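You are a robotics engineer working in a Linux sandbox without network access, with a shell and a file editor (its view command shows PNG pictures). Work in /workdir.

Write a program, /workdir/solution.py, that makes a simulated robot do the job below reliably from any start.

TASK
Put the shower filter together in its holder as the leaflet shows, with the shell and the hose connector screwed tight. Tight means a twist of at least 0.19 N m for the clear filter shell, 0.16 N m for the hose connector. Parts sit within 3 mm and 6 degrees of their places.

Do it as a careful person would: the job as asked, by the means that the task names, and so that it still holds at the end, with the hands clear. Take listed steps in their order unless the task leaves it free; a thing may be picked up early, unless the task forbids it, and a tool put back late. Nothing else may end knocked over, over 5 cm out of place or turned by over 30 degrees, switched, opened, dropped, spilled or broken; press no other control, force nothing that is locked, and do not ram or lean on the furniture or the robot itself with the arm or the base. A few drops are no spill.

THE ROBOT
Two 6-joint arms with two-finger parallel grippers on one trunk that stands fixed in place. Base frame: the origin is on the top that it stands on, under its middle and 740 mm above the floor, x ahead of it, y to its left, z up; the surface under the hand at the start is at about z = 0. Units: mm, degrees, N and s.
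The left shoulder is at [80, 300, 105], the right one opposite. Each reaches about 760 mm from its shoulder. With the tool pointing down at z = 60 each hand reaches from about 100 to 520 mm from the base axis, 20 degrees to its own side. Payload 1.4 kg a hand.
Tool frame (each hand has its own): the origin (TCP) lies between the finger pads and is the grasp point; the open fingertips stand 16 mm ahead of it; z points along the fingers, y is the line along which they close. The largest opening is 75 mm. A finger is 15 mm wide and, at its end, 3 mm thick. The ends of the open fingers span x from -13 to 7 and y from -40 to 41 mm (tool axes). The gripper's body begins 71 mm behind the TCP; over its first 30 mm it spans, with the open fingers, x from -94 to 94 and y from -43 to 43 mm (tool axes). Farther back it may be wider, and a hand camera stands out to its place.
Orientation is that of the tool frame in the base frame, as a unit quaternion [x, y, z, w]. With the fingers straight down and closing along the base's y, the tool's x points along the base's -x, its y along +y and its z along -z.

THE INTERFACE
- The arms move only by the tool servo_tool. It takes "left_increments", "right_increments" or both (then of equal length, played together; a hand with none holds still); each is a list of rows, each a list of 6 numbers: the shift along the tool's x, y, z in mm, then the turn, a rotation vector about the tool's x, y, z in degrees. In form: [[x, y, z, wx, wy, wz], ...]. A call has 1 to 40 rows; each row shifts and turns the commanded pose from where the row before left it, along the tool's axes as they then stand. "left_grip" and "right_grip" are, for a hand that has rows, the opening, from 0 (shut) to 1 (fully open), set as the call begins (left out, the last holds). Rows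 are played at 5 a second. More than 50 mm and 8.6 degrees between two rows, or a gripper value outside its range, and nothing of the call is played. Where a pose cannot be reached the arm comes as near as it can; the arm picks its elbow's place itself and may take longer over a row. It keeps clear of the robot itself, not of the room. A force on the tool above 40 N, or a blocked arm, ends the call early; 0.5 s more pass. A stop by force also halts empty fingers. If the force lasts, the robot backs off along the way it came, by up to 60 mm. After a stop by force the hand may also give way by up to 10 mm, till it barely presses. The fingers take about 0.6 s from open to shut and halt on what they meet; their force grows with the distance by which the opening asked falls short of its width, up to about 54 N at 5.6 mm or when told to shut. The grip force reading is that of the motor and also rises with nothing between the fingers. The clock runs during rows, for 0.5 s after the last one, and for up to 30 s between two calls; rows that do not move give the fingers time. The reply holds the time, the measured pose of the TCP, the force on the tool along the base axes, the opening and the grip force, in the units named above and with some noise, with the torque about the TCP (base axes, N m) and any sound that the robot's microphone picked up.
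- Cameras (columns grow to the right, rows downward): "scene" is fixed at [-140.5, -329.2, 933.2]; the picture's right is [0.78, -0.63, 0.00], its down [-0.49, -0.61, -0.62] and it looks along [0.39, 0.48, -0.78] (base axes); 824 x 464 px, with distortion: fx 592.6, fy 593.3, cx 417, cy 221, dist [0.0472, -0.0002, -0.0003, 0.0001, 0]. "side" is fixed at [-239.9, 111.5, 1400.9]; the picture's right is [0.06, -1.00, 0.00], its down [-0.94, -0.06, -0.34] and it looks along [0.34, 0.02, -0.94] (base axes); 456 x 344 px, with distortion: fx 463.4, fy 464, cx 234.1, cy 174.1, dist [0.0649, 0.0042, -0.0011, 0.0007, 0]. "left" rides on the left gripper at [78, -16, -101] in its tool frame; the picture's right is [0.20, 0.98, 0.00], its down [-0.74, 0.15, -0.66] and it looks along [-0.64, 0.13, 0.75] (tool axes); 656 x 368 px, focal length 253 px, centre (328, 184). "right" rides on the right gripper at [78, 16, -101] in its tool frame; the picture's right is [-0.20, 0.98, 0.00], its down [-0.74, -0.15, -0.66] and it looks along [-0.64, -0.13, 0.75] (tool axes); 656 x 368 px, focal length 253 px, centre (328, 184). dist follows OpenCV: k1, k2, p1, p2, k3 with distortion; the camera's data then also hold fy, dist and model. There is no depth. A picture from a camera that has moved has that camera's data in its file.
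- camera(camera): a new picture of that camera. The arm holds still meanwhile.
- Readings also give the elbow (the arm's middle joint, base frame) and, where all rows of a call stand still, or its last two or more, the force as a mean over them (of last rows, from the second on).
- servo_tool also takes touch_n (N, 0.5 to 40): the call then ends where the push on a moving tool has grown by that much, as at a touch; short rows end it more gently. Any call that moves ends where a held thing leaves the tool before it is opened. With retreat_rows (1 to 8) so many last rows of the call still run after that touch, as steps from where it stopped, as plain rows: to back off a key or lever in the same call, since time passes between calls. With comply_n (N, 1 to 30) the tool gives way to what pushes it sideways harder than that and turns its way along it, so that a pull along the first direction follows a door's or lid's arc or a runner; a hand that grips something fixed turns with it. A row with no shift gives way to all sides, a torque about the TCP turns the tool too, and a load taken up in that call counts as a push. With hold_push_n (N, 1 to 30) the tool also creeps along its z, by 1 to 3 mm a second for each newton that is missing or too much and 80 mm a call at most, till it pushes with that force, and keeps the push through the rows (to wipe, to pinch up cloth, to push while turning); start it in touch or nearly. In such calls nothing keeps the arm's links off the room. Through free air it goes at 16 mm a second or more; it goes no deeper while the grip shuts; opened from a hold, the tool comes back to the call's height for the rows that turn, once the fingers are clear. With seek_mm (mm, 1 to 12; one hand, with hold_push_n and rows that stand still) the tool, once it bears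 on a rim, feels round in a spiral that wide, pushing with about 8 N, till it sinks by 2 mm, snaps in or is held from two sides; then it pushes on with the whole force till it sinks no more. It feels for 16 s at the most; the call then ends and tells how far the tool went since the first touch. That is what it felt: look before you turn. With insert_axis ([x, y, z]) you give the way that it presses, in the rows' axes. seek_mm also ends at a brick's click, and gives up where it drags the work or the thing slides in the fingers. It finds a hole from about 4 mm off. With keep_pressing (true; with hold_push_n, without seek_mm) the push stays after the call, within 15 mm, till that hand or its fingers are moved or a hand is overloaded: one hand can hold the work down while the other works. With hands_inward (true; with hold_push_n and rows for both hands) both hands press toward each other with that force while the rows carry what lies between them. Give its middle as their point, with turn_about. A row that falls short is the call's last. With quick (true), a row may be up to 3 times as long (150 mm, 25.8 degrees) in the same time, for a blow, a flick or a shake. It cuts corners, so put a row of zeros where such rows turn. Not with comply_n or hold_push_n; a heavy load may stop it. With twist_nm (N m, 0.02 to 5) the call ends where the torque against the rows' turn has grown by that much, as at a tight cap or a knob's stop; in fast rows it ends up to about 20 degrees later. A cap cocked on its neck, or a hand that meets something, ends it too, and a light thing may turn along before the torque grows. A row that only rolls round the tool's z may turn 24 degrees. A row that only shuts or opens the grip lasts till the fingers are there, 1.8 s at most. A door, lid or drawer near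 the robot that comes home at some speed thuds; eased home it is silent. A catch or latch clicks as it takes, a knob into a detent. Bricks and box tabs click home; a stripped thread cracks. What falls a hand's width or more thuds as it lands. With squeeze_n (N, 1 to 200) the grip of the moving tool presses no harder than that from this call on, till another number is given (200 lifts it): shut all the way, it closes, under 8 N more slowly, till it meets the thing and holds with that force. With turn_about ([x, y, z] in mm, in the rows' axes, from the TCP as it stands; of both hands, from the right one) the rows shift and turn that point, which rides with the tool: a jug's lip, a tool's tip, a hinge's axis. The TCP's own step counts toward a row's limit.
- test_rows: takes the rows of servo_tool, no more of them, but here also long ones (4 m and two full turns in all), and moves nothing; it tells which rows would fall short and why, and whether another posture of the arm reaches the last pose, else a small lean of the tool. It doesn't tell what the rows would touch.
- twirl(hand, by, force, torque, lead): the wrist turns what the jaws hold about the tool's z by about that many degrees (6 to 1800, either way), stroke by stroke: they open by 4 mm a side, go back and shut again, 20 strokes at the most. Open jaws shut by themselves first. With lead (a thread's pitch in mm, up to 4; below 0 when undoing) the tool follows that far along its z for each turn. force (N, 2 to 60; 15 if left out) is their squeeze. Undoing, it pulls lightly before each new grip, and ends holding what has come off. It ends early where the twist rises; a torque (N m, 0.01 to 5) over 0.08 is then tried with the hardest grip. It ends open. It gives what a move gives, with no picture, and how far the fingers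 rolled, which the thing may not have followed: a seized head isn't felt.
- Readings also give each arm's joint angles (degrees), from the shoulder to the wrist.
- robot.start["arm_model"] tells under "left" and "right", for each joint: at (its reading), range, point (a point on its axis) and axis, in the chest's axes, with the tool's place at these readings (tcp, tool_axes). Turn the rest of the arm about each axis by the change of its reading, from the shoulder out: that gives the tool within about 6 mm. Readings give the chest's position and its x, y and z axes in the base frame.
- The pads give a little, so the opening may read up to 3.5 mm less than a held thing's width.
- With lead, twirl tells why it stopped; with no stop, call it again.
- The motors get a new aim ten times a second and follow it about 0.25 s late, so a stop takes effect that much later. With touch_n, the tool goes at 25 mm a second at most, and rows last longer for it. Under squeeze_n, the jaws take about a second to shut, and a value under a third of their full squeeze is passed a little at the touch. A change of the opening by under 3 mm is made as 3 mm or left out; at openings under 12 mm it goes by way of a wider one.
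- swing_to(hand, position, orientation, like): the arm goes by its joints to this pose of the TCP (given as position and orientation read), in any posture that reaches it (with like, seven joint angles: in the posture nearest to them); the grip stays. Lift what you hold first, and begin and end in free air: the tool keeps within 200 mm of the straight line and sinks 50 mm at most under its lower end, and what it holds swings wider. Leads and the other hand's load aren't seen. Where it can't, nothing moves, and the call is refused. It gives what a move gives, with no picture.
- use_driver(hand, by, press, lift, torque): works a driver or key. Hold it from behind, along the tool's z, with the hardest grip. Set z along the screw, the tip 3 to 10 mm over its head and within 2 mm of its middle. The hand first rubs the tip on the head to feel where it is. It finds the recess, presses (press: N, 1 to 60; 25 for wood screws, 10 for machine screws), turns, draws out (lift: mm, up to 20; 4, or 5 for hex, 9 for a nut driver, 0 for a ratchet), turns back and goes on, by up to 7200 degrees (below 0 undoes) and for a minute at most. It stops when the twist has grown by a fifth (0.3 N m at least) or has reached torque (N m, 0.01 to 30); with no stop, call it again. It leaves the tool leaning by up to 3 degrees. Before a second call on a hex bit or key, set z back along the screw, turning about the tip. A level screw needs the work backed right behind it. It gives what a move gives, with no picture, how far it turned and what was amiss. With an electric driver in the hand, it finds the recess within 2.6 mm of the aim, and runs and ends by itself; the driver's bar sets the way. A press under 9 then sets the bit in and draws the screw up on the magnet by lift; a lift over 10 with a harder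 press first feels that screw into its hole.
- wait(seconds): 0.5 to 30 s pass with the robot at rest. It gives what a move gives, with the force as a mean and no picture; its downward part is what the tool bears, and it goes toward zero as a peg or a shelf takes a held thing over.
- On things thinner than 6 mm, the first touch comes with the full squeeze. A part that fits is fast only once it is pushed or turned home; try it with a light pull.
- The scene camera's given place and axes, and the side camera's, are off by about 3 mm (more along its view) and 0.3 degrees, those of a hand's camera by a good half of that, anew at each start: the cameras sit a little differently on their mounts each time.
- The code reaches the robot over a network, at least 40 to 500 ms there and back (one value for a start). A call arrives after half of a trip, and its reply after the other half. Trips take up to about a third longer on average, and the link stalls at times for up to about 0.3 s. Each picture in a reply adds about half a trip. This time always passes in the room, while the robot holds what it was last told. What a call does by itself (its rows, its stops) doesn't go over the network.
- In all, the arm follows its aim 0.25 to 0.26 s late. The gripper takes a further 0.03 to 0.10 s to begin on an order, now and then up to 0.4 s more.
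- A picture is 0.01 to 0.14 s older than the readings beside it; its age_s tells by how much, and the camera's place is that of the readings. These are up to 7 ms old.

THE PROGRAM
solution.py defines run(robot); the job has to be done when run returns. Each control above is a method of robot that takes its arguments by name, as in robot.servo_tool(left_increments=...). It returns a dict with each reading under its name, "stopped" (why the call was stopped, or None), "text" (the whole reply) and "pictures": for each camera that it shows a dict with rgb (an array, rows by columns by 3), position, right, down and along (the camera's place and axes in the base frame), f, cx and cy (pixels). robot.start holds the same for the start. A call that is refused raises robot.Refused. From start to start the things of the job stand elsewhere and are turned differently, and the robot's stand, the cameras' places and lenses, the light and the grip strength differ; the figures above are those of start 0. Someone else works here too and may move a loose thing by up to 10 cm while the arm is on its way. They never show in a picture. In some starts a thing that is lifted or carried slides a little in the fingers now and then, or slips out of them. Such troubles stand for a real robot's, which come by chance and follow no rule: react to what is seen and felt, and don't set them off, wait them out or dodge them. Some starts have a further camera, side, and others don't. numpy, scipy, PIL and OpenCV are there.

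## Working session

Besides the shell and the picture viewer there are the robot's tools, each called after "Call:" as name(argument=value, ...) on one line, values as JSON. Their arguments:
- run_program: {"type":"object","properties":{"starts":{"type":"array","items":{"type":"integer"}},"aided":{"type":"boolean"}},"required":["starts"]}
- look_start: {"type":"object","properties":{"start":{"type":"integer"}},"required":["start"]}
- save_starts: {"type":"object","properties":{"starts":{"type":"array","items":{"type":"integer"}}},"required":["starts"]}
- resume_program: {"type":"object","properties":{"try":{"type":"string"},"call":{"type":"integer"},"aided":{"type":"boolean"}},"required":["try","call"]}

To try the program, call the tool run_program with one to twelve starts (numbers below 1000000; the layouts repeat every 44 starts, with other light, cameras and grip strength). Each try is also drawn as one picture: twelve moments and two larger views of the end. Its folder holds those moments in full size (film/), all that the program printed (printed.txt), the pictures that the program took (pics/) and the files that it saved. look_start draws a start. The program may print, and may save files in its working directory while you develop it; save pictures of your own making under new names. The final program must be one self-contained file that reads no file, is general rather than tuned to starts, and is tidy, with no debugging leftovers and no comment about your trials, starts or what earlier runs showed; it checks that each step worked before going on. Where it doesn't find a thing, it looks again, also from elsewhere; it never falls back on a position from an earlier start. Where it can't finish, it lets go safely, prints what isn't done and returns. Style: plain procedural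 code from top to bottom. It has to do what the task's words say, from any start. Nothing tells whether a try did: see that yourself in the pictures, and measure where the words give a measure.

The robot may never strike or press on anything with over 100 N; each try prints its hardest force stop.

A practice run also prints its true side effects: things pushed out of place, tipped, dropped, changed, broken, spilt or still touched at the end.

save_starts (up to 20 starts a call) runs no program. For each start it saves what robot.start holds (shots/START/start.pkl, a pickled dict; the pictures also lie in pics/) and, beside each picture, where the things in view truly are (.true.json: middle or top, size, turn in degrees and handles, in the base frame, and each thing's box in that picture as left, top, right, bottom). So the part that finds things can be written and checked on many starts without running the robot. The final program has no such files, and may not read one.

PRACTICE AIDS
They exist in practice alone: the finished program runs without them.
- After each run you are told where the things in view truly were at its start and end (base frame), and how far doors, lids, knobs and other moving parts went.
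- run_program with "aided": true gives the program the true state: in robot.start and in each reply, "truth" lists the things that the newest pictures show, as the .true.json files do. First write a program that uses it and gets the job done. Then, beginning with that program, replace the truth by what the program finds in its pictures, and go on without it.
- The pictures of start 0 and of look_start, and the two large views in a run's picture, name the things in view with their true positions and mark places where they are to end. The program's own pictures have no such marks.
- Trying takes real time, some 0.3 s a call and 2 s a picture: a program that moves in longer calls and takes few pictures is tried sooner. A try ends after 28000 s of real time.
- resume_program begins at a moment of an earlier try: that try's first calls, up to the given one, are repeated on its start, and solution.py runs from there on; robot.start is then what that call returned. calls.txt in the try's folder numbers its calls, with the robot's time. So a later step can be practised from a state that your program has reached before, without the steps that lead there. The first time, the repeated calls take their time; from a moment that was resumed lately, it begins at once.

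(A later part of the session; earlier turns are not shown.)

```bash
cd /workdir; cat lib/f_job.py devp/hook.py devp/exp7.py env.py ov.py dev.py build.py
```

```text
# ---------------------------------------------------------------- planning a grip

TILTS = np.array([-70, -60, -50, -40, -30, -20, -10, 0, 10, 15, 20, 25, 30, 40, 50, 60, 70, 80])
AROUND = np.arange(0, 360, 10)
STANDOFF = 50.0


def grip_on(name, tilt, hold=None):
    """The tool's pose on a part, leaning by so many degrees from the part's axis."""
    hold = SHAPES[name].hold if hold is None else hold
    return frame(hold * UP, turn(1, -tilt) @ DOWNWARD) @ frame(-PAD_MIDDLE)


def open_for(name):
    return min(SHAPES[name].width + 18, FULL_OPENING)


def awkwardness(hand, poses, opening, skip):
    """The cost of each run of tool poses (runs by poses): near joint stops, near things, or twisted."""
    q = joints_for(hand, poses)
    room = joint_room(hand, q).min(1)
    cost = np.full(len(poses), np.inf)
    fit = room > 2.5
    if fit.any():
        gap = clearance(hand, q[fit], opening, skip=skip).min(1)
        cost[fit] = (1.5 * np.maximum(10 - room[fit], 0) + 0.3 * np.maximum(14 - gap, 0) ** 2 + np.where(gap < 1, np.inf, 0)
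                     + 0.4 * np.maximum(q[fit, -1, 1] - 35, 0) + 0.08 * np.abs(q[fit, -1, 4]) + 0.04 * np.abs(q[fit, -1, 5]))
    return cost


def ways_to_take(hand, name, grip):
    """Tool poses round a loose part for this grip, and their costs."""
    poses = job.things[name] @ spin(AROUND) @ grip
    runs = np.stack([poses @ frame([0, 0, -STANDOFF]), rise(20.0) @ poses, poses], 1)
    cost = awkwardness(hand, runs, open_for(name), (name, "table"))
    lowest = clearance(hand, joints_for(hand, poses), open_for(name), skip=job.things)
    return poses, cost + 150 * np.abs(poses[:, 2, 1]) + np.where(lowest < 2.5, np.inf, 0) + 2 * np.maximum(6 - lowest, 0)


def ways_to_seat(hand, name, grip):
    """Tool poses round the holder with the part at its seat, and their costs."""
    part = SHAPES[name]
    poses = job.things["holder"] @ rise(part.seat) @ spin(AROUND) @ grip
    runs = rise(np.linspace(part.gates[0][0] - part.seat + 16, 0, 3)) @ poses[:, None]
    if name == "connector":
        runs = np.concatenate([np.stack([np.roll(runs[:, 1], k, 0) for k in (3, 6, 9)], 1), runs], 1)
    return poses, awkwardness(hand, runs, open_for(name), ["holder"] + job.seated)


def plan_grip(name):
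    """The hand, its grip on the part and the tool's pose that serve best to take the part and seat it."""
    best, least = None, np.inf
    for hand in job.hands:
        for tilt in TILTS:
            grip = grip_on(name, tilt)
            cost = ways_to_seat(hand, name, grip)[1].min() + 0.4 * abs(tilt - 15) + (25 if tilt < 0 else 0)
            if cost < least:
                poses, costs = ways_to_take(hand, name, grip)
                if cost + costs.min() < least:
                    best, least = (hand, grip, poses[costs.argmin()]), cost + costs.min()
    return best


# ---------------------------------------------------------------- taking a part

def upright(pose):
    return pose[2, 2] > 0.9


def table_spread(pose, across):
    """How far a part on the table may be from its expected pose."""
    return [across, across, 2.5, 0.5, 0.5, 0.01] if upright(pose) else [2.5, across, across, across, 0.5, 0.01]


def see_part(view, name, reach):
    """Measures a loose part near where it is thought to be. Returns whether it is there."""
    pose = job.things[name]
    trials = [pose] if upright(pose) else [about_middle(name, pose, angle) for angle in (-8, 0, 8)]
    fit = locate(view, name, pose, table_spread(pose, 15), reach, trials)
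    if fit.support < 0.12:
        return False
    job.things[name] = fit.pose
    return True


def about_middle(name, pose, angle):
    middle = frame(pose[:3, 3] + pose[:3, 2] * SHAPES[name].height / 2)
    return middle @ spin(angle) @ inv(middle) @ pose


def see_load(view, reach):
    """Measures how the part sits in the fingers. Returns whether it is there."""
    arm = job.arms[view.camera]
    name, held = arm.load
    tool = view.pose @ inv(arm.mount @ nudge(arm.errors[3]))
    pivot = tool @ frame(PAD_MIDDLE)
    trials = [pivot @ frame(axes=turn(1, angle)) @ inv(pivot) @ tool @ held for angle in (-10, 0, 10)]
    fit = locate(view, name, tool @ held, [3, 1.5, 1.5, 0.7, 3, 0.01], reach, trials)
    if fit.support < 0.12:
        return False
    arm.load = name, inv(tool) @ fit.pose
    return True


def take(name):
    """Picks a part up. Returns the hand that holds it."""
    part = SHAPES[name]
    for _ in range(6):
        plan = plan_grip(name)
        if plan is None:
            raise Trouble("no hand reaches the " + name)
        hand, grip, pose = plan
        arm, on_part, before = job.arms[hand], inv(job.things[name]) @ pose, job.things[name]
        park(other_hand(hand))
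        travel(hand, joints_for(hand, pose @ frame([0, 0, -STANDOFF])), open_for(name), within=1.5)
        if not see_part(look(hand), name, 25):
            find(name)
            continue
        pose = job.things[name] @ on_part
        if norm(job.things[name][:3, 3] - before[:3, 3]) > 8:
            continue
        glide(hand, pose @ frame([0, 0, 8 - STANDOFF]))
        glide(hand, pose, within=0.7)
        width = set_grip(hand, 0, part.squeeze, rows=7)
        held = inv(true_tool(hand)) @ job.things[name]
        held[1, 3] -= (held @ rise(part.hold))[1, 3]
        if not part.width - 5 < width < part.width + 3:
            set_grip(hand, open_for(name))
            glide(hand, pose @ frame([0, 0, -STANDOFF]))
            continue
        arm.load = name, held
        del job.things[name]
        glide(hand, rise(20.0) @ pose)
        see_load(look(hand), 12)
        return hand
    raise Trouble("could not take the " + name)


# ---------------------------------------------------------------- seating a part

def load_pose(hand):
    return true_tool(hand) @ job.arms[hand].load[1]


def tool_for(hand, place):
    """The tool's pose that holds the load upright with its foot at this place, turned as it is now."""
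    now = load_pose(hand)
    return frame(place, turn(2, np.degrees(np.arctan2(-now[0, 1], now[1, 1])))) @ inv(job.arms[hand].load[1])


def line_up(hand, height, onto):
    """Brings the load's foot just over the top of what it goes onto."""
    arm = job.arms[hand]
    for attempt in range(4):
        view = look(hand)
        sight_holder(view)
        if not see_load(view, 14):
            raise Trouble("lost")
        top = job.things["holder"] @ rise(height)
        if onto != "holder":
            expected = job.things["holder"] @ rise(height - SHAPES[onto].height)
            fit = locate(view, onto, expected, [1.2, 1.2, 0.5, 0.2, 0.2, 0.01], 4)
            if fit.support > 0.2:
                top = fit.pose @ rise(SHAPES[onto].height)
        sweep = slopes_at(hand, arm.load[1][:3, 3])[:, 1]
        place = top[:3, 3] + 3.5 * sweep / sweep[2]
        off = load_pose(hand)[:3, 3] - place
        print("   off", off.round(2), "tilt", np.degrees(load_pose(hand)[:2, 2]).round(1))
        if norm(off[:2]) < 0.5 and abs(off[2]) < 2:
            break
        if off[2] > 4 or load_pose(hand)[2, 2] < np.cos(np.radians(1.5)):
            glide(hand, tool_for(hand, place + 1.5 * UP))
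        trim(hand, arm.load[1][:3, 3], place, 0.3)
        print("   trimmed", (load_pose(hand)[:3, 3] - place).round(2))
    return top[:3, 3]


def dip(hand, height):
    """Lowers the load's foot to a height by the shoulder alone, which keeps it on its line."""
    fall = (height - load_pose(hand)[2, 3]) / slopes_at(hand, job.arms[hand].load[1][:3, 3])[2, 1]
    follow(hand, true_joints(hand) + np.outer(np.linspace(0, fall, 7)[1:], np.eye(6)[1]), free=False)
    print("   dip", load_pose(hand)[:3, 3].round(1), height, job.reply[hand + "_mean force"])


def lower(hand, place, step):
    """Lowers the load in steps toward a place. Returns how far its foot stays above it."""
    start = load_pose(hand)[:3, 3]
    steps = int((start[2] - place[2]) / step) + 1
    for goal in np.linspace(start, place, steps + 1)[1:]:
        glide(hand, tool_for(hand, goal), step=4.0, free=False)
        print("   low", (load_pose(hand)[:3, 3] - goal).round(1), round(goal[2], 1), job.reply[hand + "_mean force"])
        if load_pose(hand)[2, 3] - goal[2] > 5:
            break
    return load_pose(hand)[2, 3] - place[2]


def seat(hand):
    arm = job.arms[hand]
    name, part = arm.load[0], SHAPES[arm.load[0]]
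    poses, costs = ways_to_seat(hand, name, inv(arm.load[1]))
    if not np.isfinite(costs.min()):
        raise Trouble("cannot reach the holder with the " + name)
    travel(hand, joints_for(hand, rise(part.gates[0][0] - part.seat + 16) @ poses[costs.argmin()]))
    for number, (height, onto) in enumerate(part.gates):
        if number:
            lower(hand, job.things["holder"][:3, 3] + (height + 6) * UP, 25.0)
        top = line_up(hand, height, onto)
        print("   top", top)
        dip(hand, height - 7)
    if name in PARTS[:3]:
        lower(hand, job.things["holder"][:3, 3] + (part.seat - 6) * UP, 12.0)
    job.things[name] = job.things["holder"] @ rise(part.seat if name in PARTS[:3] else part.gates[-1][0] - 1)
    job.seated.append(name)


def let_go(hand, name):
    job.arms[hand].load = None
    set_grip(hand, SHAPES[name].width + (8 if name == "strainer" else 16))
    tool = true_tool(hand)
    ways = [rise(30.0) @ tool, tool @ frame([0, 0, -30]), rise(15.0) @ tool @ frame([0, 0, -15])]
    pose = max(ways, key=lambda pose: min(joint_room(hand, joints_for(hand, pose)), 5))
    if joint_room(hand, joints_for(hand, pose)) > 0:
        glide(hand, pose)


# ---------------------------------------------------------------- screwing

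def free_turn(hand, name, poses):
    """For tool poses in steps clockwise round the holder, how many further steps the arm can make from each."""
    free = np.isfinite(awkwardness(hand, np.stack([rise(-9.0) @ poses, poses], 1), open_for(name), ["holder", name] + job.seated))
    return np.array([np.append(np.roll(free, -i), False).argmin() - 1 for i in range(len(free))])


def plan_strokes(name):
    """The hand, grip, starting angle and span that suit best for screwing a part."""
    plans = []
    for hand in job.hands:
        for tilt in (0, 10, 15, 20, 25, 30, 40):
            steps = free_turn(hand, name, job.things[name] @ spin(-AROUND) @ grip_on(name, tilt))
            span = min(10 * steps.max() - 10, 150)
            plans.append((span - 2 * tilt, hand, tilt, -AROUND[steps.argmax()] - (10 * steps.max() - span) / 2, span))
    _, hand, tilt, start, span = max(plans)
    return hand, grip_on(name, tilt), start, span


def swing(hand, name, grip, first, last, sink=(0.0, 0.0), **options):
    """Turns the tool round the part's axis from one angle to another."""
    count = int(abs(last - first) / 6) + 2
    poses = job.things[name] @ rise(-np.linspace(*sink, count)) @ spin(np.linspace(first, last, count)) @ grip
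    return follow(hand, joints_for(hand, poses[1:]), **options)


def screw(name):
    part = SHAPES[name]
    hand, grip, start, span = plan_strokes(name)
    print("screw", name, hand, np.degrees(np.arcsin(grip[0, 2])), start, span)
    park(other_hand(hand))
    pose = job.things[name] @ spin(start) @ grip
    above = [joints_for(hand, lift @ pose @ frame([0, 0, -back])) for lift, back in ((rise(25.0), 20), (rise(0.0), 40), (rise(0.0), 20), (rise(0.0), 0))]
    travel(hand, next(q for q in above if joint_room(hand, q) > 1), open_for(name))
    sight_holder(look(hand))
    glide(hand, pose, within=1.0)
    squeeze, turned = part.slip, 0
    for stroke in range(25):
        width = set_grip(hand, 0, squeeze, rows=5)
        drop = min(part.pitch * span / 360, job.things[name][2, 3] - part.seat)
        swing(hand, name, grip, start, start - span, (1.0, 1.0 + drop), free=False)
        turned += span
        twist = job.reply[hand + "_ft_torque"][2]
        print("  stroke", turned, width, job.reply[hand + "_finger_force"], twist, nudge_of(inv(job.things[name] @ spin(start - span)) @ true_tool(hand) @ inv(grip)).round(1))
        job.things[name] = rise(-drop) @ job.things[name]
        set_grip(hand, open_for(name), rows=2)
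        view = look(hand)
        sight_holder(view)
        locate(view, name, job.things[name], [1, 1, 3, 0.3, 0.3, 0.01], 6)
        print("  truth", [t["foot_top_z"] + [t["yaw"]] for n, t in TRUTH.items() if NAMES.get(n) == name])
        if twist > 0.22:
            squeeze *= 1.5
            if squeeze > 70:
                break
        swing(hand, name, grip, start - span, start)
    let_go(hand, name)


def prepare(robot):
    job.robot, job.things, job.seated, job.margin = robot, {}, [], 22.0
    job.unknowns, job.arms, job.hands = np.zeros(51), {}, list(SIDE)
    for hand in SIDE:
        pose = read_pose(robot.start, hand)
        q = joints_for(hand, pose)
        job.arms[hand] = SimpleNamespace(q=q, aim=q, heading=np.zeros(6), drag=USUAL_DRAG.copy(), load=None,
                                         opening=robot.start[hand + "_grip_width"], errors=USUAL_ERRORS.copy(),
                                         mount=inv(pose) @ picture_pose(robot.start["pictures"][hand]), sightings=[])


def raise_arms():
    for hand in SIDE:
        start = true_joints(hand)
        follow(hand, joint_line(hand, [start, np.array([0, 5, -10, -15, 0, 0]), RAISED + [45 * SIDE[hand], 0, 0, 0, 0, 0]]))


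import pickle, time, sys, os, traceback
np.set_printoptions(precision=2, suppress=True, linewidth=200)
LOG = open('log.txt', 'w')
_print = print
def print(*a):
    _print('%6.1f' % (job.reply['time'] if hasattr(job, 'reply') else 0), *a, file=LOG); LOG.flush()
    if a and isinstance(a[0], str) and not a[0].startswith(' '): _print(*a)
REC = []; FITS = []; NPIC = [0]
class Wrap:
    def __init__(s, r): s.r = r; s.start = r.start; s.Refused = r.Refused
    def __getattr__(s, k):
        def f(**kw):
            out = getattr(s.r, k)(**kw)
            REC.append((k, kw, {a: b for a, b in out.items() if a != 'pictures'}))
            if k == 'camera':
                NPIC[0] = len(REC)
                for t in out.get('truth', []): TRUTH[t['name']] = t
            if out.get('stopped') or 'ound' in out.get('text', '') or 'hear' in out.get('text', ''): print('  REPLY', len(REC), out.get('stopped'), [l for l in out['text'].split('\n') if not l.startswith(('left_', 'right_', 'chest', 'time'))])
            return out
        return f
TRUTH = {}
def overlay(view, name, poses, others, size=330):
    uvs = [traced(view, name, p, others)[1] for p in poses]
    al = np.vstack(uvs + [pixels(view, apply(inv(view.pose) @ poses[-1], np.zeros((1, 3)))).clip(0, 300)][:0 if len(uvs[-1]) else 1])
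    h, w = view.free.shape
    if not len(al): al = np.array([[0, 0], [w, h]])
    lo = np.maximum(al.min(0) - 12, 0).astype(int); hi = np.minimum(al.max(0) + 12, [w, h]).astype(int)
    sc = size / max(hi - lo)
    im = cv2.resize(np.ascontiguousarray(view.rgb[lo[1]:hi[1], lo[0]:hi[0], ::-1]), None, fx=sc, fy=sc, interpolation=cv2.INTER_CUBIC)
    for k, uv in enumerate(uvs):
        for p in (uv - lo + .5) * sc - .5: cv2.circle(im, (int(round(p[0])), int(round(p[1]))), 1, (0, 0, 255) if k == len(uvs) - 1 else (0, 255, 0), -1)
    return im
_locate = locate
def locate(view, name, expected, spread, reach, trials=None, others=None):
    fit = _locate(view, name, expected, spread, reach, trials, others)
    oth = dict(in_view() if others is None else others)
    FITS.append(dict(pic=NPIC[0], name=name, camera=view.camera, vpose=view.pose, free=np.packbits(view.free), expected=expected, spread=spread, reach=reach, trials=trials, others=oth, pose=fit.pose, support=fit.support, caller=sys._getframe(1).f_code.co_name))
    print('  fit', len(FITS) - 1, 'pic', NPIC[0], view.camera, FITS[-1]['caller'], name, 'sup %.2f' % fit.support, fit.points, nudge_of(inv(expected) @ fit.pose).round(1), 'at', fit.pose[:3, 3].round(1))
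    return fit
def dump():
    pickle.dump(dict(rec=REC, fits=FITS), open('log.pkl', 'wb'))
NAMES = {'filter strainer': 'strainer', 'carbon core': 'core', 'pleated sleeve': 'sleeve', 'clear filter shell': 'shell', 'hose connector': 'connector'}
def truepose(t):
    if t['name'] == 'leaflet': return frame([*t['centre'][:2], 0], turn(2, t['yaw'] + 90))
    if t['tilt'] < 5: return frame([*t['centre'][:2], 0])
    R = turn(2, t['yaw'] + 180) @ turn(1, 90)
    return frame(np.array(t['centre']) - R[:, 2] * SHAPES[NAMES[t['name']]].height / 2, R)
HOLD={(288,506):(245,140),(263,100):(250,-15),(389,248):(301.5,-9),(159,37):(302,40)}
def find(name):
    for c in ('scene','side'): job.robot.camera(camera=c)
    for n,t in TRUTH.items():
        if NAMES.get(n)==name: job.things[name]=truepose(t); print(' found',name,t)
def show(name):
    job.robot.camera(camera='side');job.robot.camera(camera='scene'); print(' truth',[t for n,t in TRUTH.items() if NAMES.get(n)==name])
def run(robot):
    robot=Wrap(robot)
    prepare(robot)
    try:
        raise_arms()
        for t in robot.start['truth']: TRUTH[t['name']]=t
        for c in ('scene','side'): job.robot.camera(camera=c)
        for n,t in TRUTH.items(): job.things[NAMES.get(n,n)]=truepose(t)
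        c=TRUTH['clear filter shell']['centre']
        job.holder_guess=job.things['holder']=frame([*HOLD[(round(c[0]),round(c[1]))],0])
        for hand in SIDE:
            learn_arm(hand); park(hand)
            print(' errors',hand,job.arms[hand].errors.round(2).tolist(),job.things['holder'][:3,3])
        for name in PARTS:
            hand=take(name); arm=job.arms[hand]
            print('took',name,hand,arm.opening,np.degrees(np.arctan2(-arm.load[1][0,2],-arm.load[1][2,2])).round())
            seat(hand); print('seated',name,load_pose(hand)[:3,3])
            if name=='connector':
                now=load_pose(hand); a=np.degrees(np.arctan2(-now[0,1],now[1,1]))-np.degrees(np.arctan2(job.things[name][1,0],job.things[name][0,0]))
                swing(hand,name,inv(arm.load[1]),a,a-85,(5,6),free=False); print('  turned',load_pose(hand)[:3,3],job.reply[hand+'_ft_torque'],job.reply[hand+'_mean force'])
                show(name)
                dip(hand,160); show(name); dip(hand,146)
            let_go(hand,name); look(hand); show(name)
            if name in PARTS[3:]: screw(name)
        park('left'); park('right')
    except Exception: print(traceback.format_exc()[-1200:])
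    dump()
from dev import *
import glob,sys
for f in sorted(glob.glob('/workdir/lib/[a-z]_*.py')): exec(compile(open(f).read(),f,'exec'))
_h=open('/workdir/devp/hook.py').read()
exec(_h[_h.index('def overlay'):_h.index('_locate = locate')]); exec(_h[_h.index('NAMES = '):])
def rundir(r): return glob.glob(f'/workdir/runs/{r}*')[0] if not os.path.isdir(str(r)) else r
def loadrun(r):
    d=rundir(r); L=pickle.load(open(d+'/log.pkl','rb')); L['dir']=d
    fs=sorted((f[:-4] for f in glob.glob(d+'/pics/*.png') if not os.path.basename(f).startswith('000')),key=lambda f:int(os.path.basename(f).split('_')[0]))
    calls=[i+1 for i,r in enumerate(L['rec']) if r[0]=='camera']
    L['files']=dict(zip(calls[::-1],fs[::-1])); return L
def fitview(L,F):
    p=loadpic(L['files'][F['pic']])
    v=make_view(p,'x'); v.camera=F['camera']; v.pose=F['vpose']; v.free=np.unpackbits(F['free'])[:v.free.size].reshape(v.free.shape)
    return v
from env import *
L=loadrun(sys.argv[1]); ims=[];lab=[]
for k in map(int,sys.argv[2:]):
    F=L['fits'][k]; v=fitview(L,F)
    ims.append(overlay(v,F['name'],[F['pose']],F['others'],380)); lab.append(f"{k} {F['name']} {F['support']:.2f}")
mont(ims,'v/a.png',4,labels=lab)
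import pickle,json,os,cv2,numpy as np
from scipy.spatial.transform import Rotation as Rot
from mont import mont
np.set_printoptions(precision=2,suppress=True,linewidth=200)
def start(s): return pickle.load(open(f'/workdir/shots/{s}/start.pkl','rb'))
def truth(s):
    T={}
    for c in ['scene','side','left','right']:
        f=f'/workdir/shots/{s}/pics/000_{c}.true.json'
        if os.path.exists(f):
            for t in json.load(open(f))['things']: T[t['name']]=t
    return T
def loadpic(path):
    p=json.load(open(path+'.json'))
    for k in ('position','right','down','along','dist'):
        if k in p: p[k]=np.array(p[k],float)
    p['rgb']=cv2.imread(path+'.png')[:,:,::-1].copy()
    return p
def proj(p,X):
    c=(np.asarray(X,float)-p['position'])@np.array([p['right'],p['down'],p['along']]).T
    x,y=c[...,0]/c[...,2],c[...,1]/c[...,2]
    if 'dist' in p:
        k1,k2,p1,p2,k3=p['dist'];r2=x*x+y*y;g=1+k1*r2+k2*r2*r2
        x,y=x*g+2*p1*x*y+p2*(r2+2*x*x),y*g+p1*(r2+2*y*y)+2*p2*x*y
    return np.stack([p['cx']+p['f']*x,p['cy']+p.get('fy',p['f'])*y],-1)
def ortho(p,x0,x1,y0,y1,z,res):
    X,Y=np.meshgrid(np.arange(x1,x0,-res),np.arange(y1,y0,-res),indexing='ij')
    uv=proj(p,np.stack([X,Y,np.full_like(X,z,dtype=float)],-1)).astype(np.float32)
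    return cv2.remap(p['rgb'],uv[...,0],uv[...,1],cv2.INTER_LINEAR)
def bgr(im): return np.ascontiguousarray(im[:,:,::-1])
import sys,glob
files=sorted(glob.glob('/workdir/lib/[a-z]_*.py'))
extra=sys.argv[1:]
src=''.join(open(f).read() for f in files)+''.join('\n\n'+open(f).read() for f in extra)
open('/workdir/solution.py','w').write(src.rstrip()+'\n')
print(len(src.splitlines()),'lines')
```

```bash
cd /workdir; ls runs runs/011_start13; cut -c1-230 runs/011_start13/log.txt | grep -v "  fit .* holder" | head -220
```

```text
runs:
004_start0
005_start0
005_start13
005_start2
005_start8
006_start8
007_start8
008_start8
009_start13
010_start13
010_start8
011_start13
011_start2

runs/011_start13:
calls.txt
film
film.png
log.pkl
log.txt
pics
printed.txt
solution.py
  40.0  errors left [[0.22, 0.13, 0.65, 2.29, 1.82, -3.44], [0.0, 0.16, -0.15, 0.62, -0.08, -0.14], [-0.12, -0.11, -0.03, -0.04, -0.04, -0.05], [-2.12, -0.81, -0.61, 0.02, -0.13, 0.02]] [295.95  45.06   0.  ]
  70.8  errors right [[-0.91, 1.22, -0.18, 3.41, -0.04, 1.32], [-0.0, 0.08, -0.22, 0.88, -0.16, -0.01], [-0.13, -0.1, -0.04, -0.08, -0.04, -0.06], [0.29, 0.97, -0.37, -0.0, -0.04, -0.05]] [292.23  39.57   0.  ]
  85.5   fit 8 pic 29 right see_part strainer sup 0.45 114 [-11.3  -1.9   0.2   0.1  -0.1   0. ] at [303.7 -74.9   0.2]
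  89.9   fit 9 pic 32 right see_part strainer sup 0.43 115 [ 0.  -0.1  0.2  0.1 -0.1 -0. ] at [303.7 -75.    0.4]
 101.0   fit 10 pic 38 right see_load strainer sup 0.42 64 [ 1.5 -0.2 -0.5 -0.1 -0.2 -0. ] at [303.8 -76.3  20. ]
 101.0 took strainer right 11.4 15.0
 106.1   fit 12 pic 40 right see_load strainer sup 0.42 64 [-0.  -0.  -0.  -0.1  0.1 -0. ] at [289.1  38.2  76.1]
 106.1    off [-2.6  -0.94 12.71] tilt [-0.4  0.2]
 121.3    trimmed [-1.5  -2.68 -0.59]
 121.3   fit 14 pic 49 right see_load strainer sup 0.48 66 [ 0.1  0.1 -0.2 -0.1  0.9  0. ] at [289.9  37.   63.4]
 121.3    off [-1.8  -2.48 -0.25] tilt [0.8 1.2]
 134.6    trimmed [-0.71  0.24  0.38]
 134.6   fit 16 pic 57 right see_load strainer sup 0.50 65 [-0.2 -0.   0.1 -0.1 -0.  -0. ] at [290.8  39.7  64.4]
 134.6    off [-0.88  0.18  0.59] tilt [0.7 0.6]
 147.9    trimmed [0.76 0.7  3.53]
 147.9   fit 18 pic 65 right see_load strainer sup 0.50 65 [ 0.1  0.  -0.2 -0.   0.  -0. ] at [292.5  40.8  67.5]
 147.9    off [0.94 1.17 3.96] tilt [0.4 0.4]
 159.5    trimmed [0.13 0.2  0.72]
 159.5    top [292.27  39.85  60.  ]
 162.2    dip [292.2  39.9  57.7] 53.0 [-1.51, -2.01, -0.39]
 164.2    low [2.2 0.3 3.1] 50.8 [1.61, 2.28, 0.91]
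 166.4    low [1.9 0.7 5.6] 44.0 [1.25, 1.71, 4.89]
 166.4 seated strainer [294.22  40.58  49.59]
 170.5  truth [{'name': 'filter strainer', 'centre': [303.0, 40.0, 64.0], 'size': [42.0, 42.0, 28.0], 'yaw': -156.0, 'tilt': 0, 'foot_top_z': [50.0, 78.0]}]
 188.2   fit 19 pic 88 right see_part core sup 0.43 109 [-6.6  2.5 -2.5 -0.1 -0.   0. ] at [330.4 220.5  -2.5]
 210.3   fit 20 pic 100 right see_load core sup 0.43 70 [ 0.3 -1.3  0.6 -0.3  1.3 -0. ] at [327.2 209.5   1.2]
 210.3 took core right 24.8 41.0
 216.2   fit 22 pic 102 right see_load core sup 0.49 70 [-0.4 -0.5  0.1 -0.4  0.6 -0. ] at [294.3  40.2 101.4]
 216.2   fit 23 pic 102 right line_up strainer sup 0.41 32 [ 1.  -0.7  0.   0.   0.   0. ] at [293.3  39.1  50. ]
 216.2    off [ 1.97  1.47 19.9 ] tilt [-0.2 -0.3]
 231.5    trimmed [-0.24 -0.16  0.77]
 231.5   fit 25 pic 111 right see_load core sup 0.55 71 [ 0.  -0.2  0.4 -0.5  0.   0. ] at [291.3  37.5  81.1]
 231.5   fit 26 pic 111 right line_up strainer sup 0.00 0 [0. 0. 0. 0. 0. 0.] at [291.6  39.1  50. ]
 231.5    off [ 0.18 -1.46 -0.05] tilt [0.6 1.1]
 244.8    trimmed [-0.66  0.04  0.45]
 244.8   fit 28 pic 119 right see_load core sup 0.58 70 [-0.1 -0.4  0.1 -0.4  0.1 -0. ] at [289.9  38.9  81.9]
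 244.8   fit 29 pic 119 right line_up strainer sup 0.00 0 [ 0.  0.  0.  0.  0. -0.] at [291.4  39.   50. ]
 244.8    off [-0.73  0.05  0.81] tilt [0.7 1.3]
 258.2    trimmed [ 0.   -0.26  0.5 ]
 258.2   fit 31 pic 127 right see_load core sup 0.61 71 [-0.  -0.2  0.  -0.3 -0.  -0. ] at [290.4  38.4  81.6]
 258.2   fit 32 pic 127 right line_up strainer sup 0.00 0 [0. 0. 0. 0. 0. 0.] at [291.2  38.8  50. ]
 258.2    off [-0.18 -0.31  0.42] tilt [0.7 1.6]
 258.2    top [291.21  38.81  78.  ]
 261.9    dip [291.6  39.5  71.7] 71.0 [-0.37, -0.36, 0.34]
 264.2    low [-0.7 -0.5 -1.9] 60.4 [1.13, 2.38, 0.42]
 266.4    low [1.7 4.1 6. ] 49.0 [-0.36, -0.73, 5.43]
 266.4 seated core [292.88  42.88  55.  ]
 270.3  truth [{'name': 'carbon core', 'centre': [303.0, 42.0, 93.0], 'size': [26.0, 26.0, 75.0], 'yaw': -168.0, 'tilt': 0, 'foot_top_z': [55.0, 130.0]}]
 281.9   fit 33 pic 140 right see_part sleeve sup 0.28 128 [-10.7   2.1  -2.6   0.3  -0.   -0. ] at [295.3 128.1  -2.6]
 288.2   fit 34 pic 144 right see_part sleeve sup 0.30 128 [ 0.3 -0.3 -0.  -0.1  0.   0. ] at [295.6 127.8  -2.6]
 311.8   fit 35 pic 157 right see_load sleeve sup 0.32 80 [ 1.  -1.1  0.6 -0.1  0.1  0. ] at [293.3 124.4  18.3]
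 311.8 took sleeve right 38.9 21.0
 323.6   fit 37 pic 160 right see_load sleeve sup 0.30 79 [-0.2 -0.2  0.1 -0.1 -0.2 -0. ] at [292.2  39.8 143.1]
 323.6   fit 38 pic 160 right line_up core sup 0.27 40 [ 1.1  0.3  0.  -0.   0.  -0. ] at [292.3  39.3  55. ]
 323.6    off [0.57 1.14 9.54] tilt [-0.2  0. ]
 338.7    trimmed [-1.12 -3.36 -1.07]
 338.7   fit 40 pic 169 right see_load sleeve sup 0.30 79 [-0.1  0.   0.   0.   0.  -0. ] at [290.   35.2 132.3]
 338.7   fit 41 pic 169 right line_up core sup 0.34 23 [ 0.6 -0.2 -0.   0.   0.  -0. ] at [291.9  38.9  55. ]
 338.7    off [-0.92 -2.88 -1.1 ] tilt [0.4 0.9]
 352.4    trimmed [-0.01 -0.51 -0.03]
 352.4   fit 43 pic 177 right see_load sleeve sup 0.29 80 [-0.   0.  -0.2  0.   0.1  0. ] at [291.2  38.  133.2]
 352.4   fit 44 pic 177 right line_up core sup 0.27 25 [ 0.2  0.2  0.  -0.  -0.   0. ] at [291.5  39.3  55. ]
 352.4    off [ 0.28 -0.79 -0.21] tilt [0.3 0.4]
 365.6    trimmed [0.49 0.78 0.46]
 365.6   fit 46 pic 185 right see_load sleeve sup 0.31 80 [ 0.1 -0.  -0.1 -0.  -0.   0. ] at [290.9  39.4 133.8]
 365.6   fit 47 pic 185 right line_up core sup 0.32 26 [ 0.2  0.3  0.  -0.   0.   0. ] at [291.5  39.4  55. ]
 365.6    off [0.54 0.78 0.34] tilt [0.3 0.1]
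 377.1    trimmed [-0.16  0.06  0.68]
 377.1    top [291.46  39.41 130.  ]
 379.9    dip [291.8  39.9 127.4] 123.0 [-0.85, -1.48, 0.71]
 382.6    low [ 0.4 -1.4  7.4] 106.9 [1.26, 0.69, 1.18]
 382.6   fit 49 pic 194 right see_load sleeve sup 0.29 79 [ 0.3 -0.5  0.2 -0.  -0.3 -0. ] at [291.2  37.1 114.2]
 382.6    off [ 1.16 -1.29 50.94] tilt [-1.3 -0.8]
 398.5    trimmed [-0.36 -0.45  0.07]
 398.5   fit 51 pic 203 right see_load sleeve sup 0.32 81 [-2.8 -2.1  0.2 -0.3  1.4 -0. ] at [287.4  36.   63.8]
 398.5    off [-3.49 -2.85  0.38] tilt [1.4 0.5]
 413.7    trimmed [ 0.84 -0.88  0.01]
 413.7   fit 53 pic 212 right see_load sleeve sup 0.27 82 [ 0.  -0.1  0.2 -0.2 -0.1  0. ] at [291.5  38.2  63.5]
 413.7    off [ 0.87 -0.93  0.11] tilt [0.2 0.3]
 427.1    trimmed [-0.11 -3.31  0.32]
 427.1   fit 55 pic 220 right see_load sleeve sup 0.34 81 [ 0.8  0.9  2.3  0.1  0.4 -0. ] at [291.3  36.7  66. ]
 427.1    off [ 0.6  -2.27  2.51] tilt [0.9 0.6]
 438.6    trimmed [-0.13 -0.23 -0.07]
 438.6    top [291.38  39.09  60.  ]
 441.4    dip [291.1  39.   54.8] 53.0 [-2.19, -2.74, 0.58]
 443.4    low [-0.7  1.4  8.1] 49.0 [1.71, 1.68, 2.5]
 443.4 seated sleeve [290.69  40.5   57.07]
 447.6  truth [{'name': 'pleated sleeve', 'centre': [302.0, 42.0, 93.0], 'size': [41.0, 41.0, 75.0], 'yaw': 46.0, 'tilt': 0, 'foot_top_z': [55.0, 130.0]}]
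 468.9   fit 56 pic 243 right see_part shell sup 0.22 90 [ 3.4 10.  -8.7  0.   0.1  0. ] at [107.2   6.6  25.6]
 485.9   fit 57 pic 253 right see_part shell sup 0.22 97 [ 0.9 -0.5 -5.4  0.4  0.  -0. ] at [103.3   2.7  24.7]
 501.4   fit 58 pic 261 right see_load shell sup 0.24 100 [-0.8 -1.9  1.3  0.4 -0.7  0. ] at [105.   -0.6  42.1]
 501.4 took shell right 58.0 78.0
 512.7   fit 60 pic 264 right see_load shell sup 0.38 99 [ 0.5  0.8 -0.  -0.4  0.  -0. ] at [286.1  38.4 136.9]
 512.7   fit 61 pic 264 right line_up sleeve sup 0.04 54 [ 0.1 -0.1  0.1 -0.   0.  -0. ] at [291.5  39.   55.1]
 512.7    off [-4.49 -0.5   3.78] tilt [1.2 1.3]
 527.7    trimmed [-0.16  0.1  -0.62]
 527.7   fit 63 pic 273 right see_load shell sup 0.39 99 [-0.  -0.3 -0.   0.  -0.   0. ] at [291.   38.9 132.8]
 527.7   fit 64 pic 273 right line_up sleeve sup 0.06 49 [ 1.  -1.   0.4  0.   0.  -0. ] at [292.4  38.1  55.4]
 527.7    off [ 0.11 -0.11 -0.62] tilt [0.6 0.5]
 527.7    top [291.38  39.09 130.  ]
 531.2    dip [290.5  39.9 124.9] 123.0 [-1.03, -1.16, -1.01]
 533.9    low [1.4 1.5 4.5] 105.2 [-0.05, -0.04, 0.64]
 536.9    low [0.9 1.5 4.4] 85.6 [-0.55, 0.29, 0.61]
 539.9    low [0.6 2.6 4.2] 66.0 [-0.64, 0.33, 0.53]
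 539.9   fit 66 pic 278 right see_load shell sup 0.39 80 [ 0.2 -0.1  0.  -0.  -0.1  0. ] at [291.7  41.7  70.1]
 539.9    off [0.52 2.5  6.72] tilt [-0.6 -0.6]
 553.2    trimmed [-0.08 -0.29 -0.27]
 553.2   fit 68 pic 286 right see_load shell sup 0.40 81 [-0.1  0.  -0.   0.   0.1 -0. ] at [291.3  39.   63.4]
 553.2    off [-0.19 -0.43 -0.28] tilt [0.5 0.5]
 553.2    top [291.38  39.09  60.  ]
 556.7    dip [291.2  38.9  58.5] 53.0 [-3.06, -4.07, 2.48]
 556.7 seated shell [291.19  38.87  58.52]
 560.9  truth [{'name': 'clear filter shell', 'centre': [302.0, 40.0, 110.0], 'size': [59.0, 59.0, 101.0], 'yaw': -76.0, 'tilt': 0, 'foot_top_z': [59.0, 160.0]}]
 560.9 screw shell right 10.0 -230.0 150
 585.9   stroke 150 58.2 15.3 0.04 [-1.3  0.4 -2.3  0.  -0.1  0.6]
 587.3   fit 71 pic 301 right screw shell sup 0.29 145 [-1.2  1.  -1.7  0.1 -0.1 -0. ] at [290.2  40.1  56. ]
 587.3   truth [[58.0, 159.0, 134.0]]
 603.7   stroke 300 60.0 15.6 0.06 [-1.1  0.3 -3.3  0.  -0.1  0.6]
 605.1   fit 73 pic 306 right screw shell sup 0.26 150 [-0.8  1.  -1.4  0.1  0.1 -0. ] at [290.6  40.2  55.1]
 605.1   truth [[57.0, 158.0, -14.0]]
 621.6   stroke 450 57.5 14.3 0.07 [-2.8 -0.3 -2.9 -0.3  0.3  0.4]
 623.0   fit 75 pic 311 right screw shell sup 0.29 149 [-0.9  0.2 -1.7  0.2  0.3  0. ] at [290.5  39.3  53.6]
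 623.0   truth [[56.0, 157.0, -164.0]]
 639.3   stroke 600 58.3 15.3 0.07 [-2.4  0.4 -0.8  0.1 -0.2  0.6]
 641.2   fit 77 pic 316 right screw shell sup 0.27 149 [-0.7  0.5 -1.9  0.2  0.2 -0. ] at [290.7  39.6  52.1]
 641.2   truth [[54.0, 155.0, 46.0]]
 657.8   stroke 750 57.8 14.1 0.1 [-2.3  0.2 -1.6 -0.   0.2  0.3]
 659.1   fit 79 pic 321 right screw shell sup 0.33 145 [-1.3  0.6 -1.1 -0.  -0.1 -0. ] at [290.1  39.7  51.7]
 659.1   truth [[53.0, 154.0, -103.0]]
 675.7   stroke 900 57.8 15.1 0.07 [-2.8  0.5 -2.1  0.   0.5  0.5]
 677.0   fit 81 pic 326 right screw shell sup 0.30 145 [-1.1  0.5 -1.2  0.2  0.3 -0. ] at [290.2  39.6  50.3]
 677.0   truth [[52.0, 153.0, 107.0]]
 693.6   stroke 1050 58.4 15.4 0.04 [-2.1  0.3 -1.8 -0.1  0.1  0.3]
 695.0   fit 83 pic 331 right screw shell sup 0.33 146 [-0.9  0.1 -1.3  0.   0.3  0. ] at [290.5  39.2  48.9]
 695.0   truth [[51.0, 152.0, -42.0]]
 711.5   stroke 1200 57.7 9.7 0.19 [-11.3  -0.1   0.3  -0.1   1.6   1.7]
 712.9   fit 85 pic 336 right screw shell sup 0.30 154 [-1.3  0.6 -1.4  0.1  0.3  0. ] at [290.1  39.7  48.6]
 712.9   truth [[50.0, 151.0, -76.0]]
 729.5   stroke 1350 58.2 9.1 0.19 [-11.8  -0.3  -0.1  -0.1   2.1   1.8]
 730.9   fit 87 pic 341 right screw shell sup 0.30 153 [-0.7 -0.  -1.4  0.1  0.3  0. ] at [290.7  39.1  48.6]
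 730.9   truth [[50.0, 151.0, -76.0]]
 747.3   stroke 1500 58.3 10.2 0.27 [ 0.9  0.1 -0.6 -0.2 -0.4  1.6]
 748.7   fit 89 pic 346 right screw shell sup 0.28 121 [-0.5  0.3 -1.9  0.1  0.  -0. ] at [290.9  39.4  48.1]
 748.7   truth [[50.0, 151.0, -76.0]]
 765.6   stroke 1650 58.2 15.2 0.25 [-22.2  -1.5   0.4  -0.4   3.1   2.9]
 767.0   fit 91 pic 351 right screw shell sup 0.24 160 [-2.1  2.1 -2.5  0.1 -0.2 -0. ] at [289.3  41.2  47.5]
 767.0   truth [[50.0, 151.0, -76.0]]
 783.6   stroke 1800 58.1 23.5 0.4 [ 4.   0.8 -0.3  0.2 -1.3  2. ]
 785.1   fit 93 pic 356 right screw shell sup 0.27 121 [ 0.   0.1 -2.2  0.1  0.1 -0. ] at [291.4  39.1  47.8]
 785.1   truth [[50.0, 151.0, -76.0]]
 801.5   stroke 1950 57.8 33.7 0.53 [ 0.   0.2  0.2 -0.  -0.5  3.2]
 802.8   fit 95 pic 361 right screw shell sup 0.28 140 [-0.4  0.1 -1.7  0.1  0.2 -0. ] at [290.9  39.2  48.3]
 802.8   truth [[50.0, 151.0, -76.0]]
 819.3   stroke 2100 57.7 50.4 0.62 [ 0.3  0.4 -1.1 -0.2 -0.7  4.1]
 820.6   fit 97 pic 366 right screw shell sup 0.27 121 [-0.  -0.1 -2.2  0.   0.1 -0. ] at [291.4  38.9  47.8]
 820.6   truth [[50.0, 151.0, -76.0]]
 825.6   REPLY 369 stopped in row 6 (right hand): the held thing left the tool; the commanded pose is now the measured one ["right joints allow a turn about the tool's z of: [50.0, -190.0]", 'stopped in row 6 (right hand): the hel
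 827.8 Traceback (most recent call last):
  File "solution.py", line 1082, in run
    hand=take(name); arm=job.arms[hand]
  File "solution.py", line 823, in take
    travel(hand, joints_for(hand, pose @ frame([0, 0, -STANDOFF])), open_for(name), within=1.5)
    ~~~~~~^^^^^^^^^^^^^^^^^^^^^^^^^^^^^^^^^^^^^^^^^^^^^^^^^^^^^^^^^^^^^^^^^^^^^^^^^^^^^^^^^^^^^
  File "solution.py", line 405, in travel
    raise Trouble(stopped)
<run_path>.Trouble: stopped in row 6 (right hand): the held thing left the tool; the commanded pose is now the measured one
```

View /workdir/start0/pics/000_scene.png

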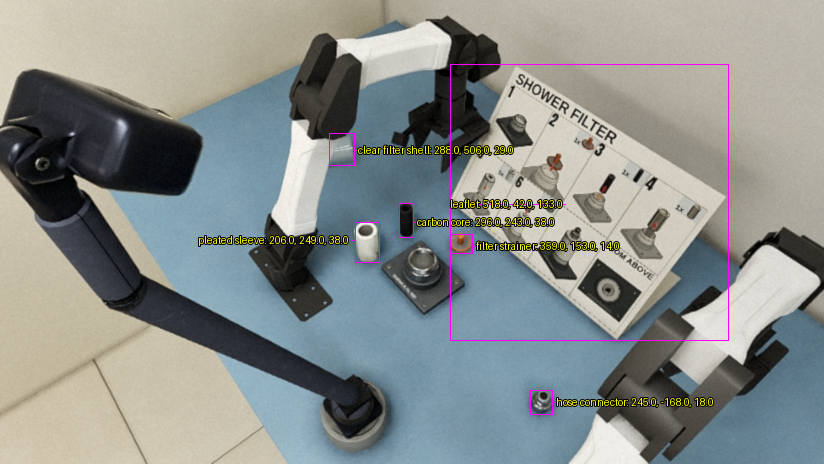

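View /workdir/runs/011_start13/film.png

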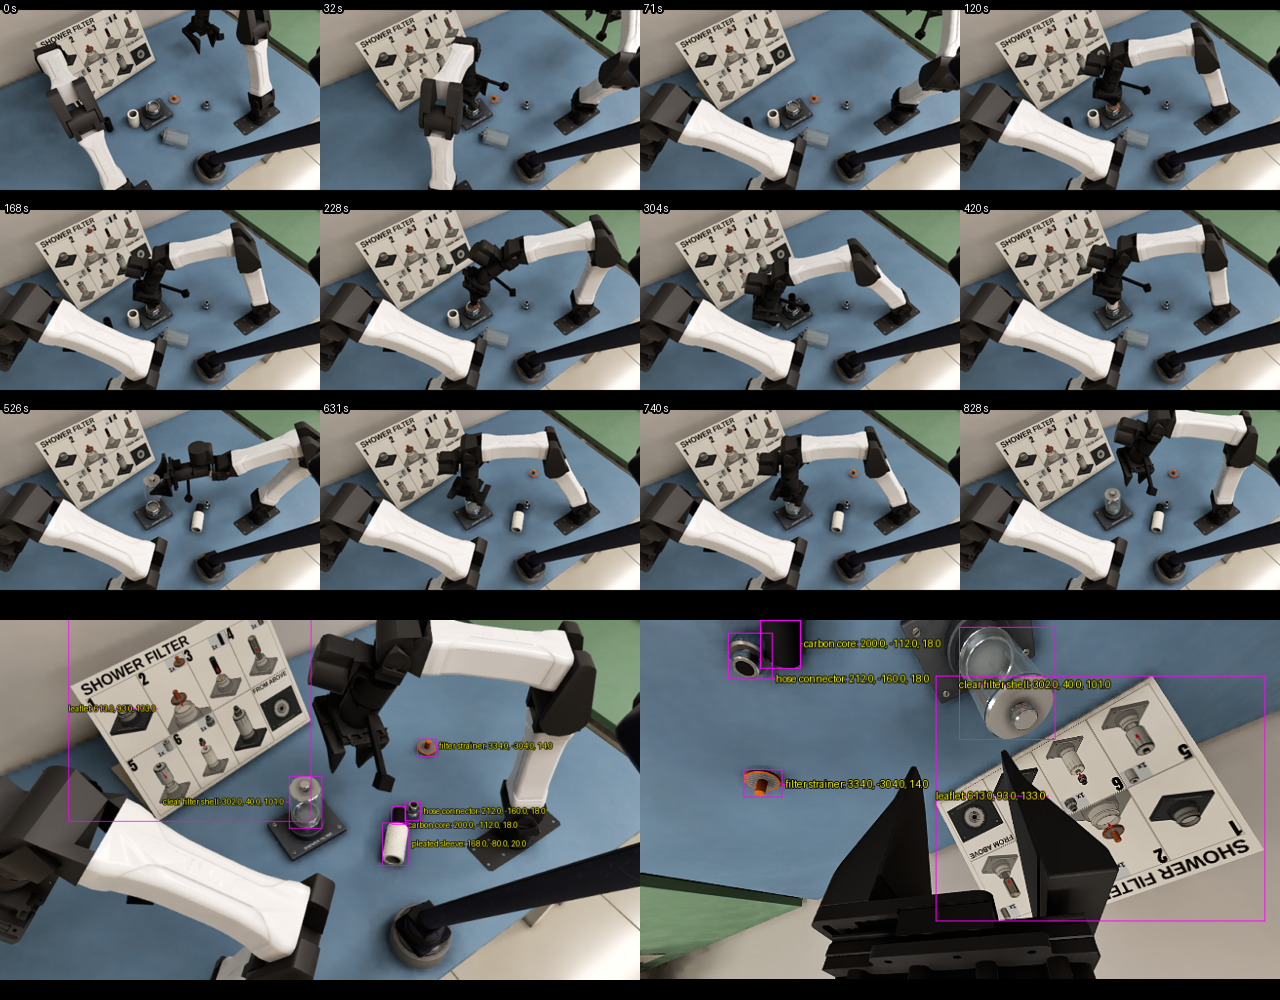

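```bash
cd /workdir; cat runs/011_start13/printed.txt | cut -c1-400 | tail -30; ls runs/011_start13/pics | grep png | tail -70 | tr '\n' ' '; grep -n "thud\|heard" runs/011_start13/log.txt | cut -c1-300; sed -n 255,266p runs/011_start13/calls.txt | cut -c1-250
```

```text
took strainer right 11.4 15.0
seated strainer [294.22  40.58  49.59]
took core right 24.8 41.0
seated core [292.88  42.88  55.  ]
took sleeve right 38.9 21.0
seated sleeve [290.69  40.5   57.07]
took shell right 58.0 78.0
seated shell [291.19  38.87  58.52]
screw shell right 10.0 -230.0 150
Traceback (most recent call last):
  File "solution.py", line 1082, in run
    hand=take(name); arm=job.arms[hand]
  File "solution.py", line 823, in take
    travel(hand, joints_for(hand, pose @ frame([0, 0, -STANDOFF])), open_for(name), within=1.5)
    ~~~~~~^^^^^^^^^^^^^^^^^^^^^^^^^^^^^^^^^^^^^^^^^^^^^^^^^^^^^^^^^^^^^^^^^^^^^^^^^^^^^^^^^^^^^
  File "solution.py", line 405, in travel
    raise Trouble(stopped)
<run_path>.Trouble: stopped in row 6 (right hand): the held thing left the tool; the commanded pose is now the measured one

000_scene.png 000_side.png 004_scene.png 005_side.png 008_left.png 011_left.png 014_left.png 016_left.png 022_right.png 025_right.png 028_right.png 031_right.png 042_right.png 046_right.png 054_right.png 056_right.png 068_right.png 078_right.png 087_right.png 102_right.png 103_side.png 104_scene.png 114_right.png 128_right.png 131_right.png 141_right.png 150_right.png 159_right.png 166_right.png 167_side.png 168_scene.png 173_right.png 178_right.png 192_right.png 196_right.png 206_right.png 214_right.png 223_right.png 233_right.png 243_right.png 252_right.png 261_right.png 273_right.png 274_side.png 275_scene.png 285_right.png 296_right.png 305_right.png 308_right.png 318_right.png 323_right.png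 331_right.png 336_right.png 337_side.png 338_scene.png 340_right.png 347_right.png 353_right.png 358_right.png 364_right.png 369_right.png 375_right.png 380_right.png 386_right.png 391_right.png 397_right.png 402_right.png 408_right.png 413_right.png 418_right.png 255 491.4 s servo_tool
256 493.2 s servo_tool
257 495.0 s servo_tool
258 496.8 s servo_tool
259 499.2 s servo_tool
260 501.4 s servo_tool
261 501.9 s camera
262 511.3 s servo_tool
263 512.7 s servo_tool
264 513.2 s camera
265 515.3 s servo_tool
266 517.1 s servo_tool
```

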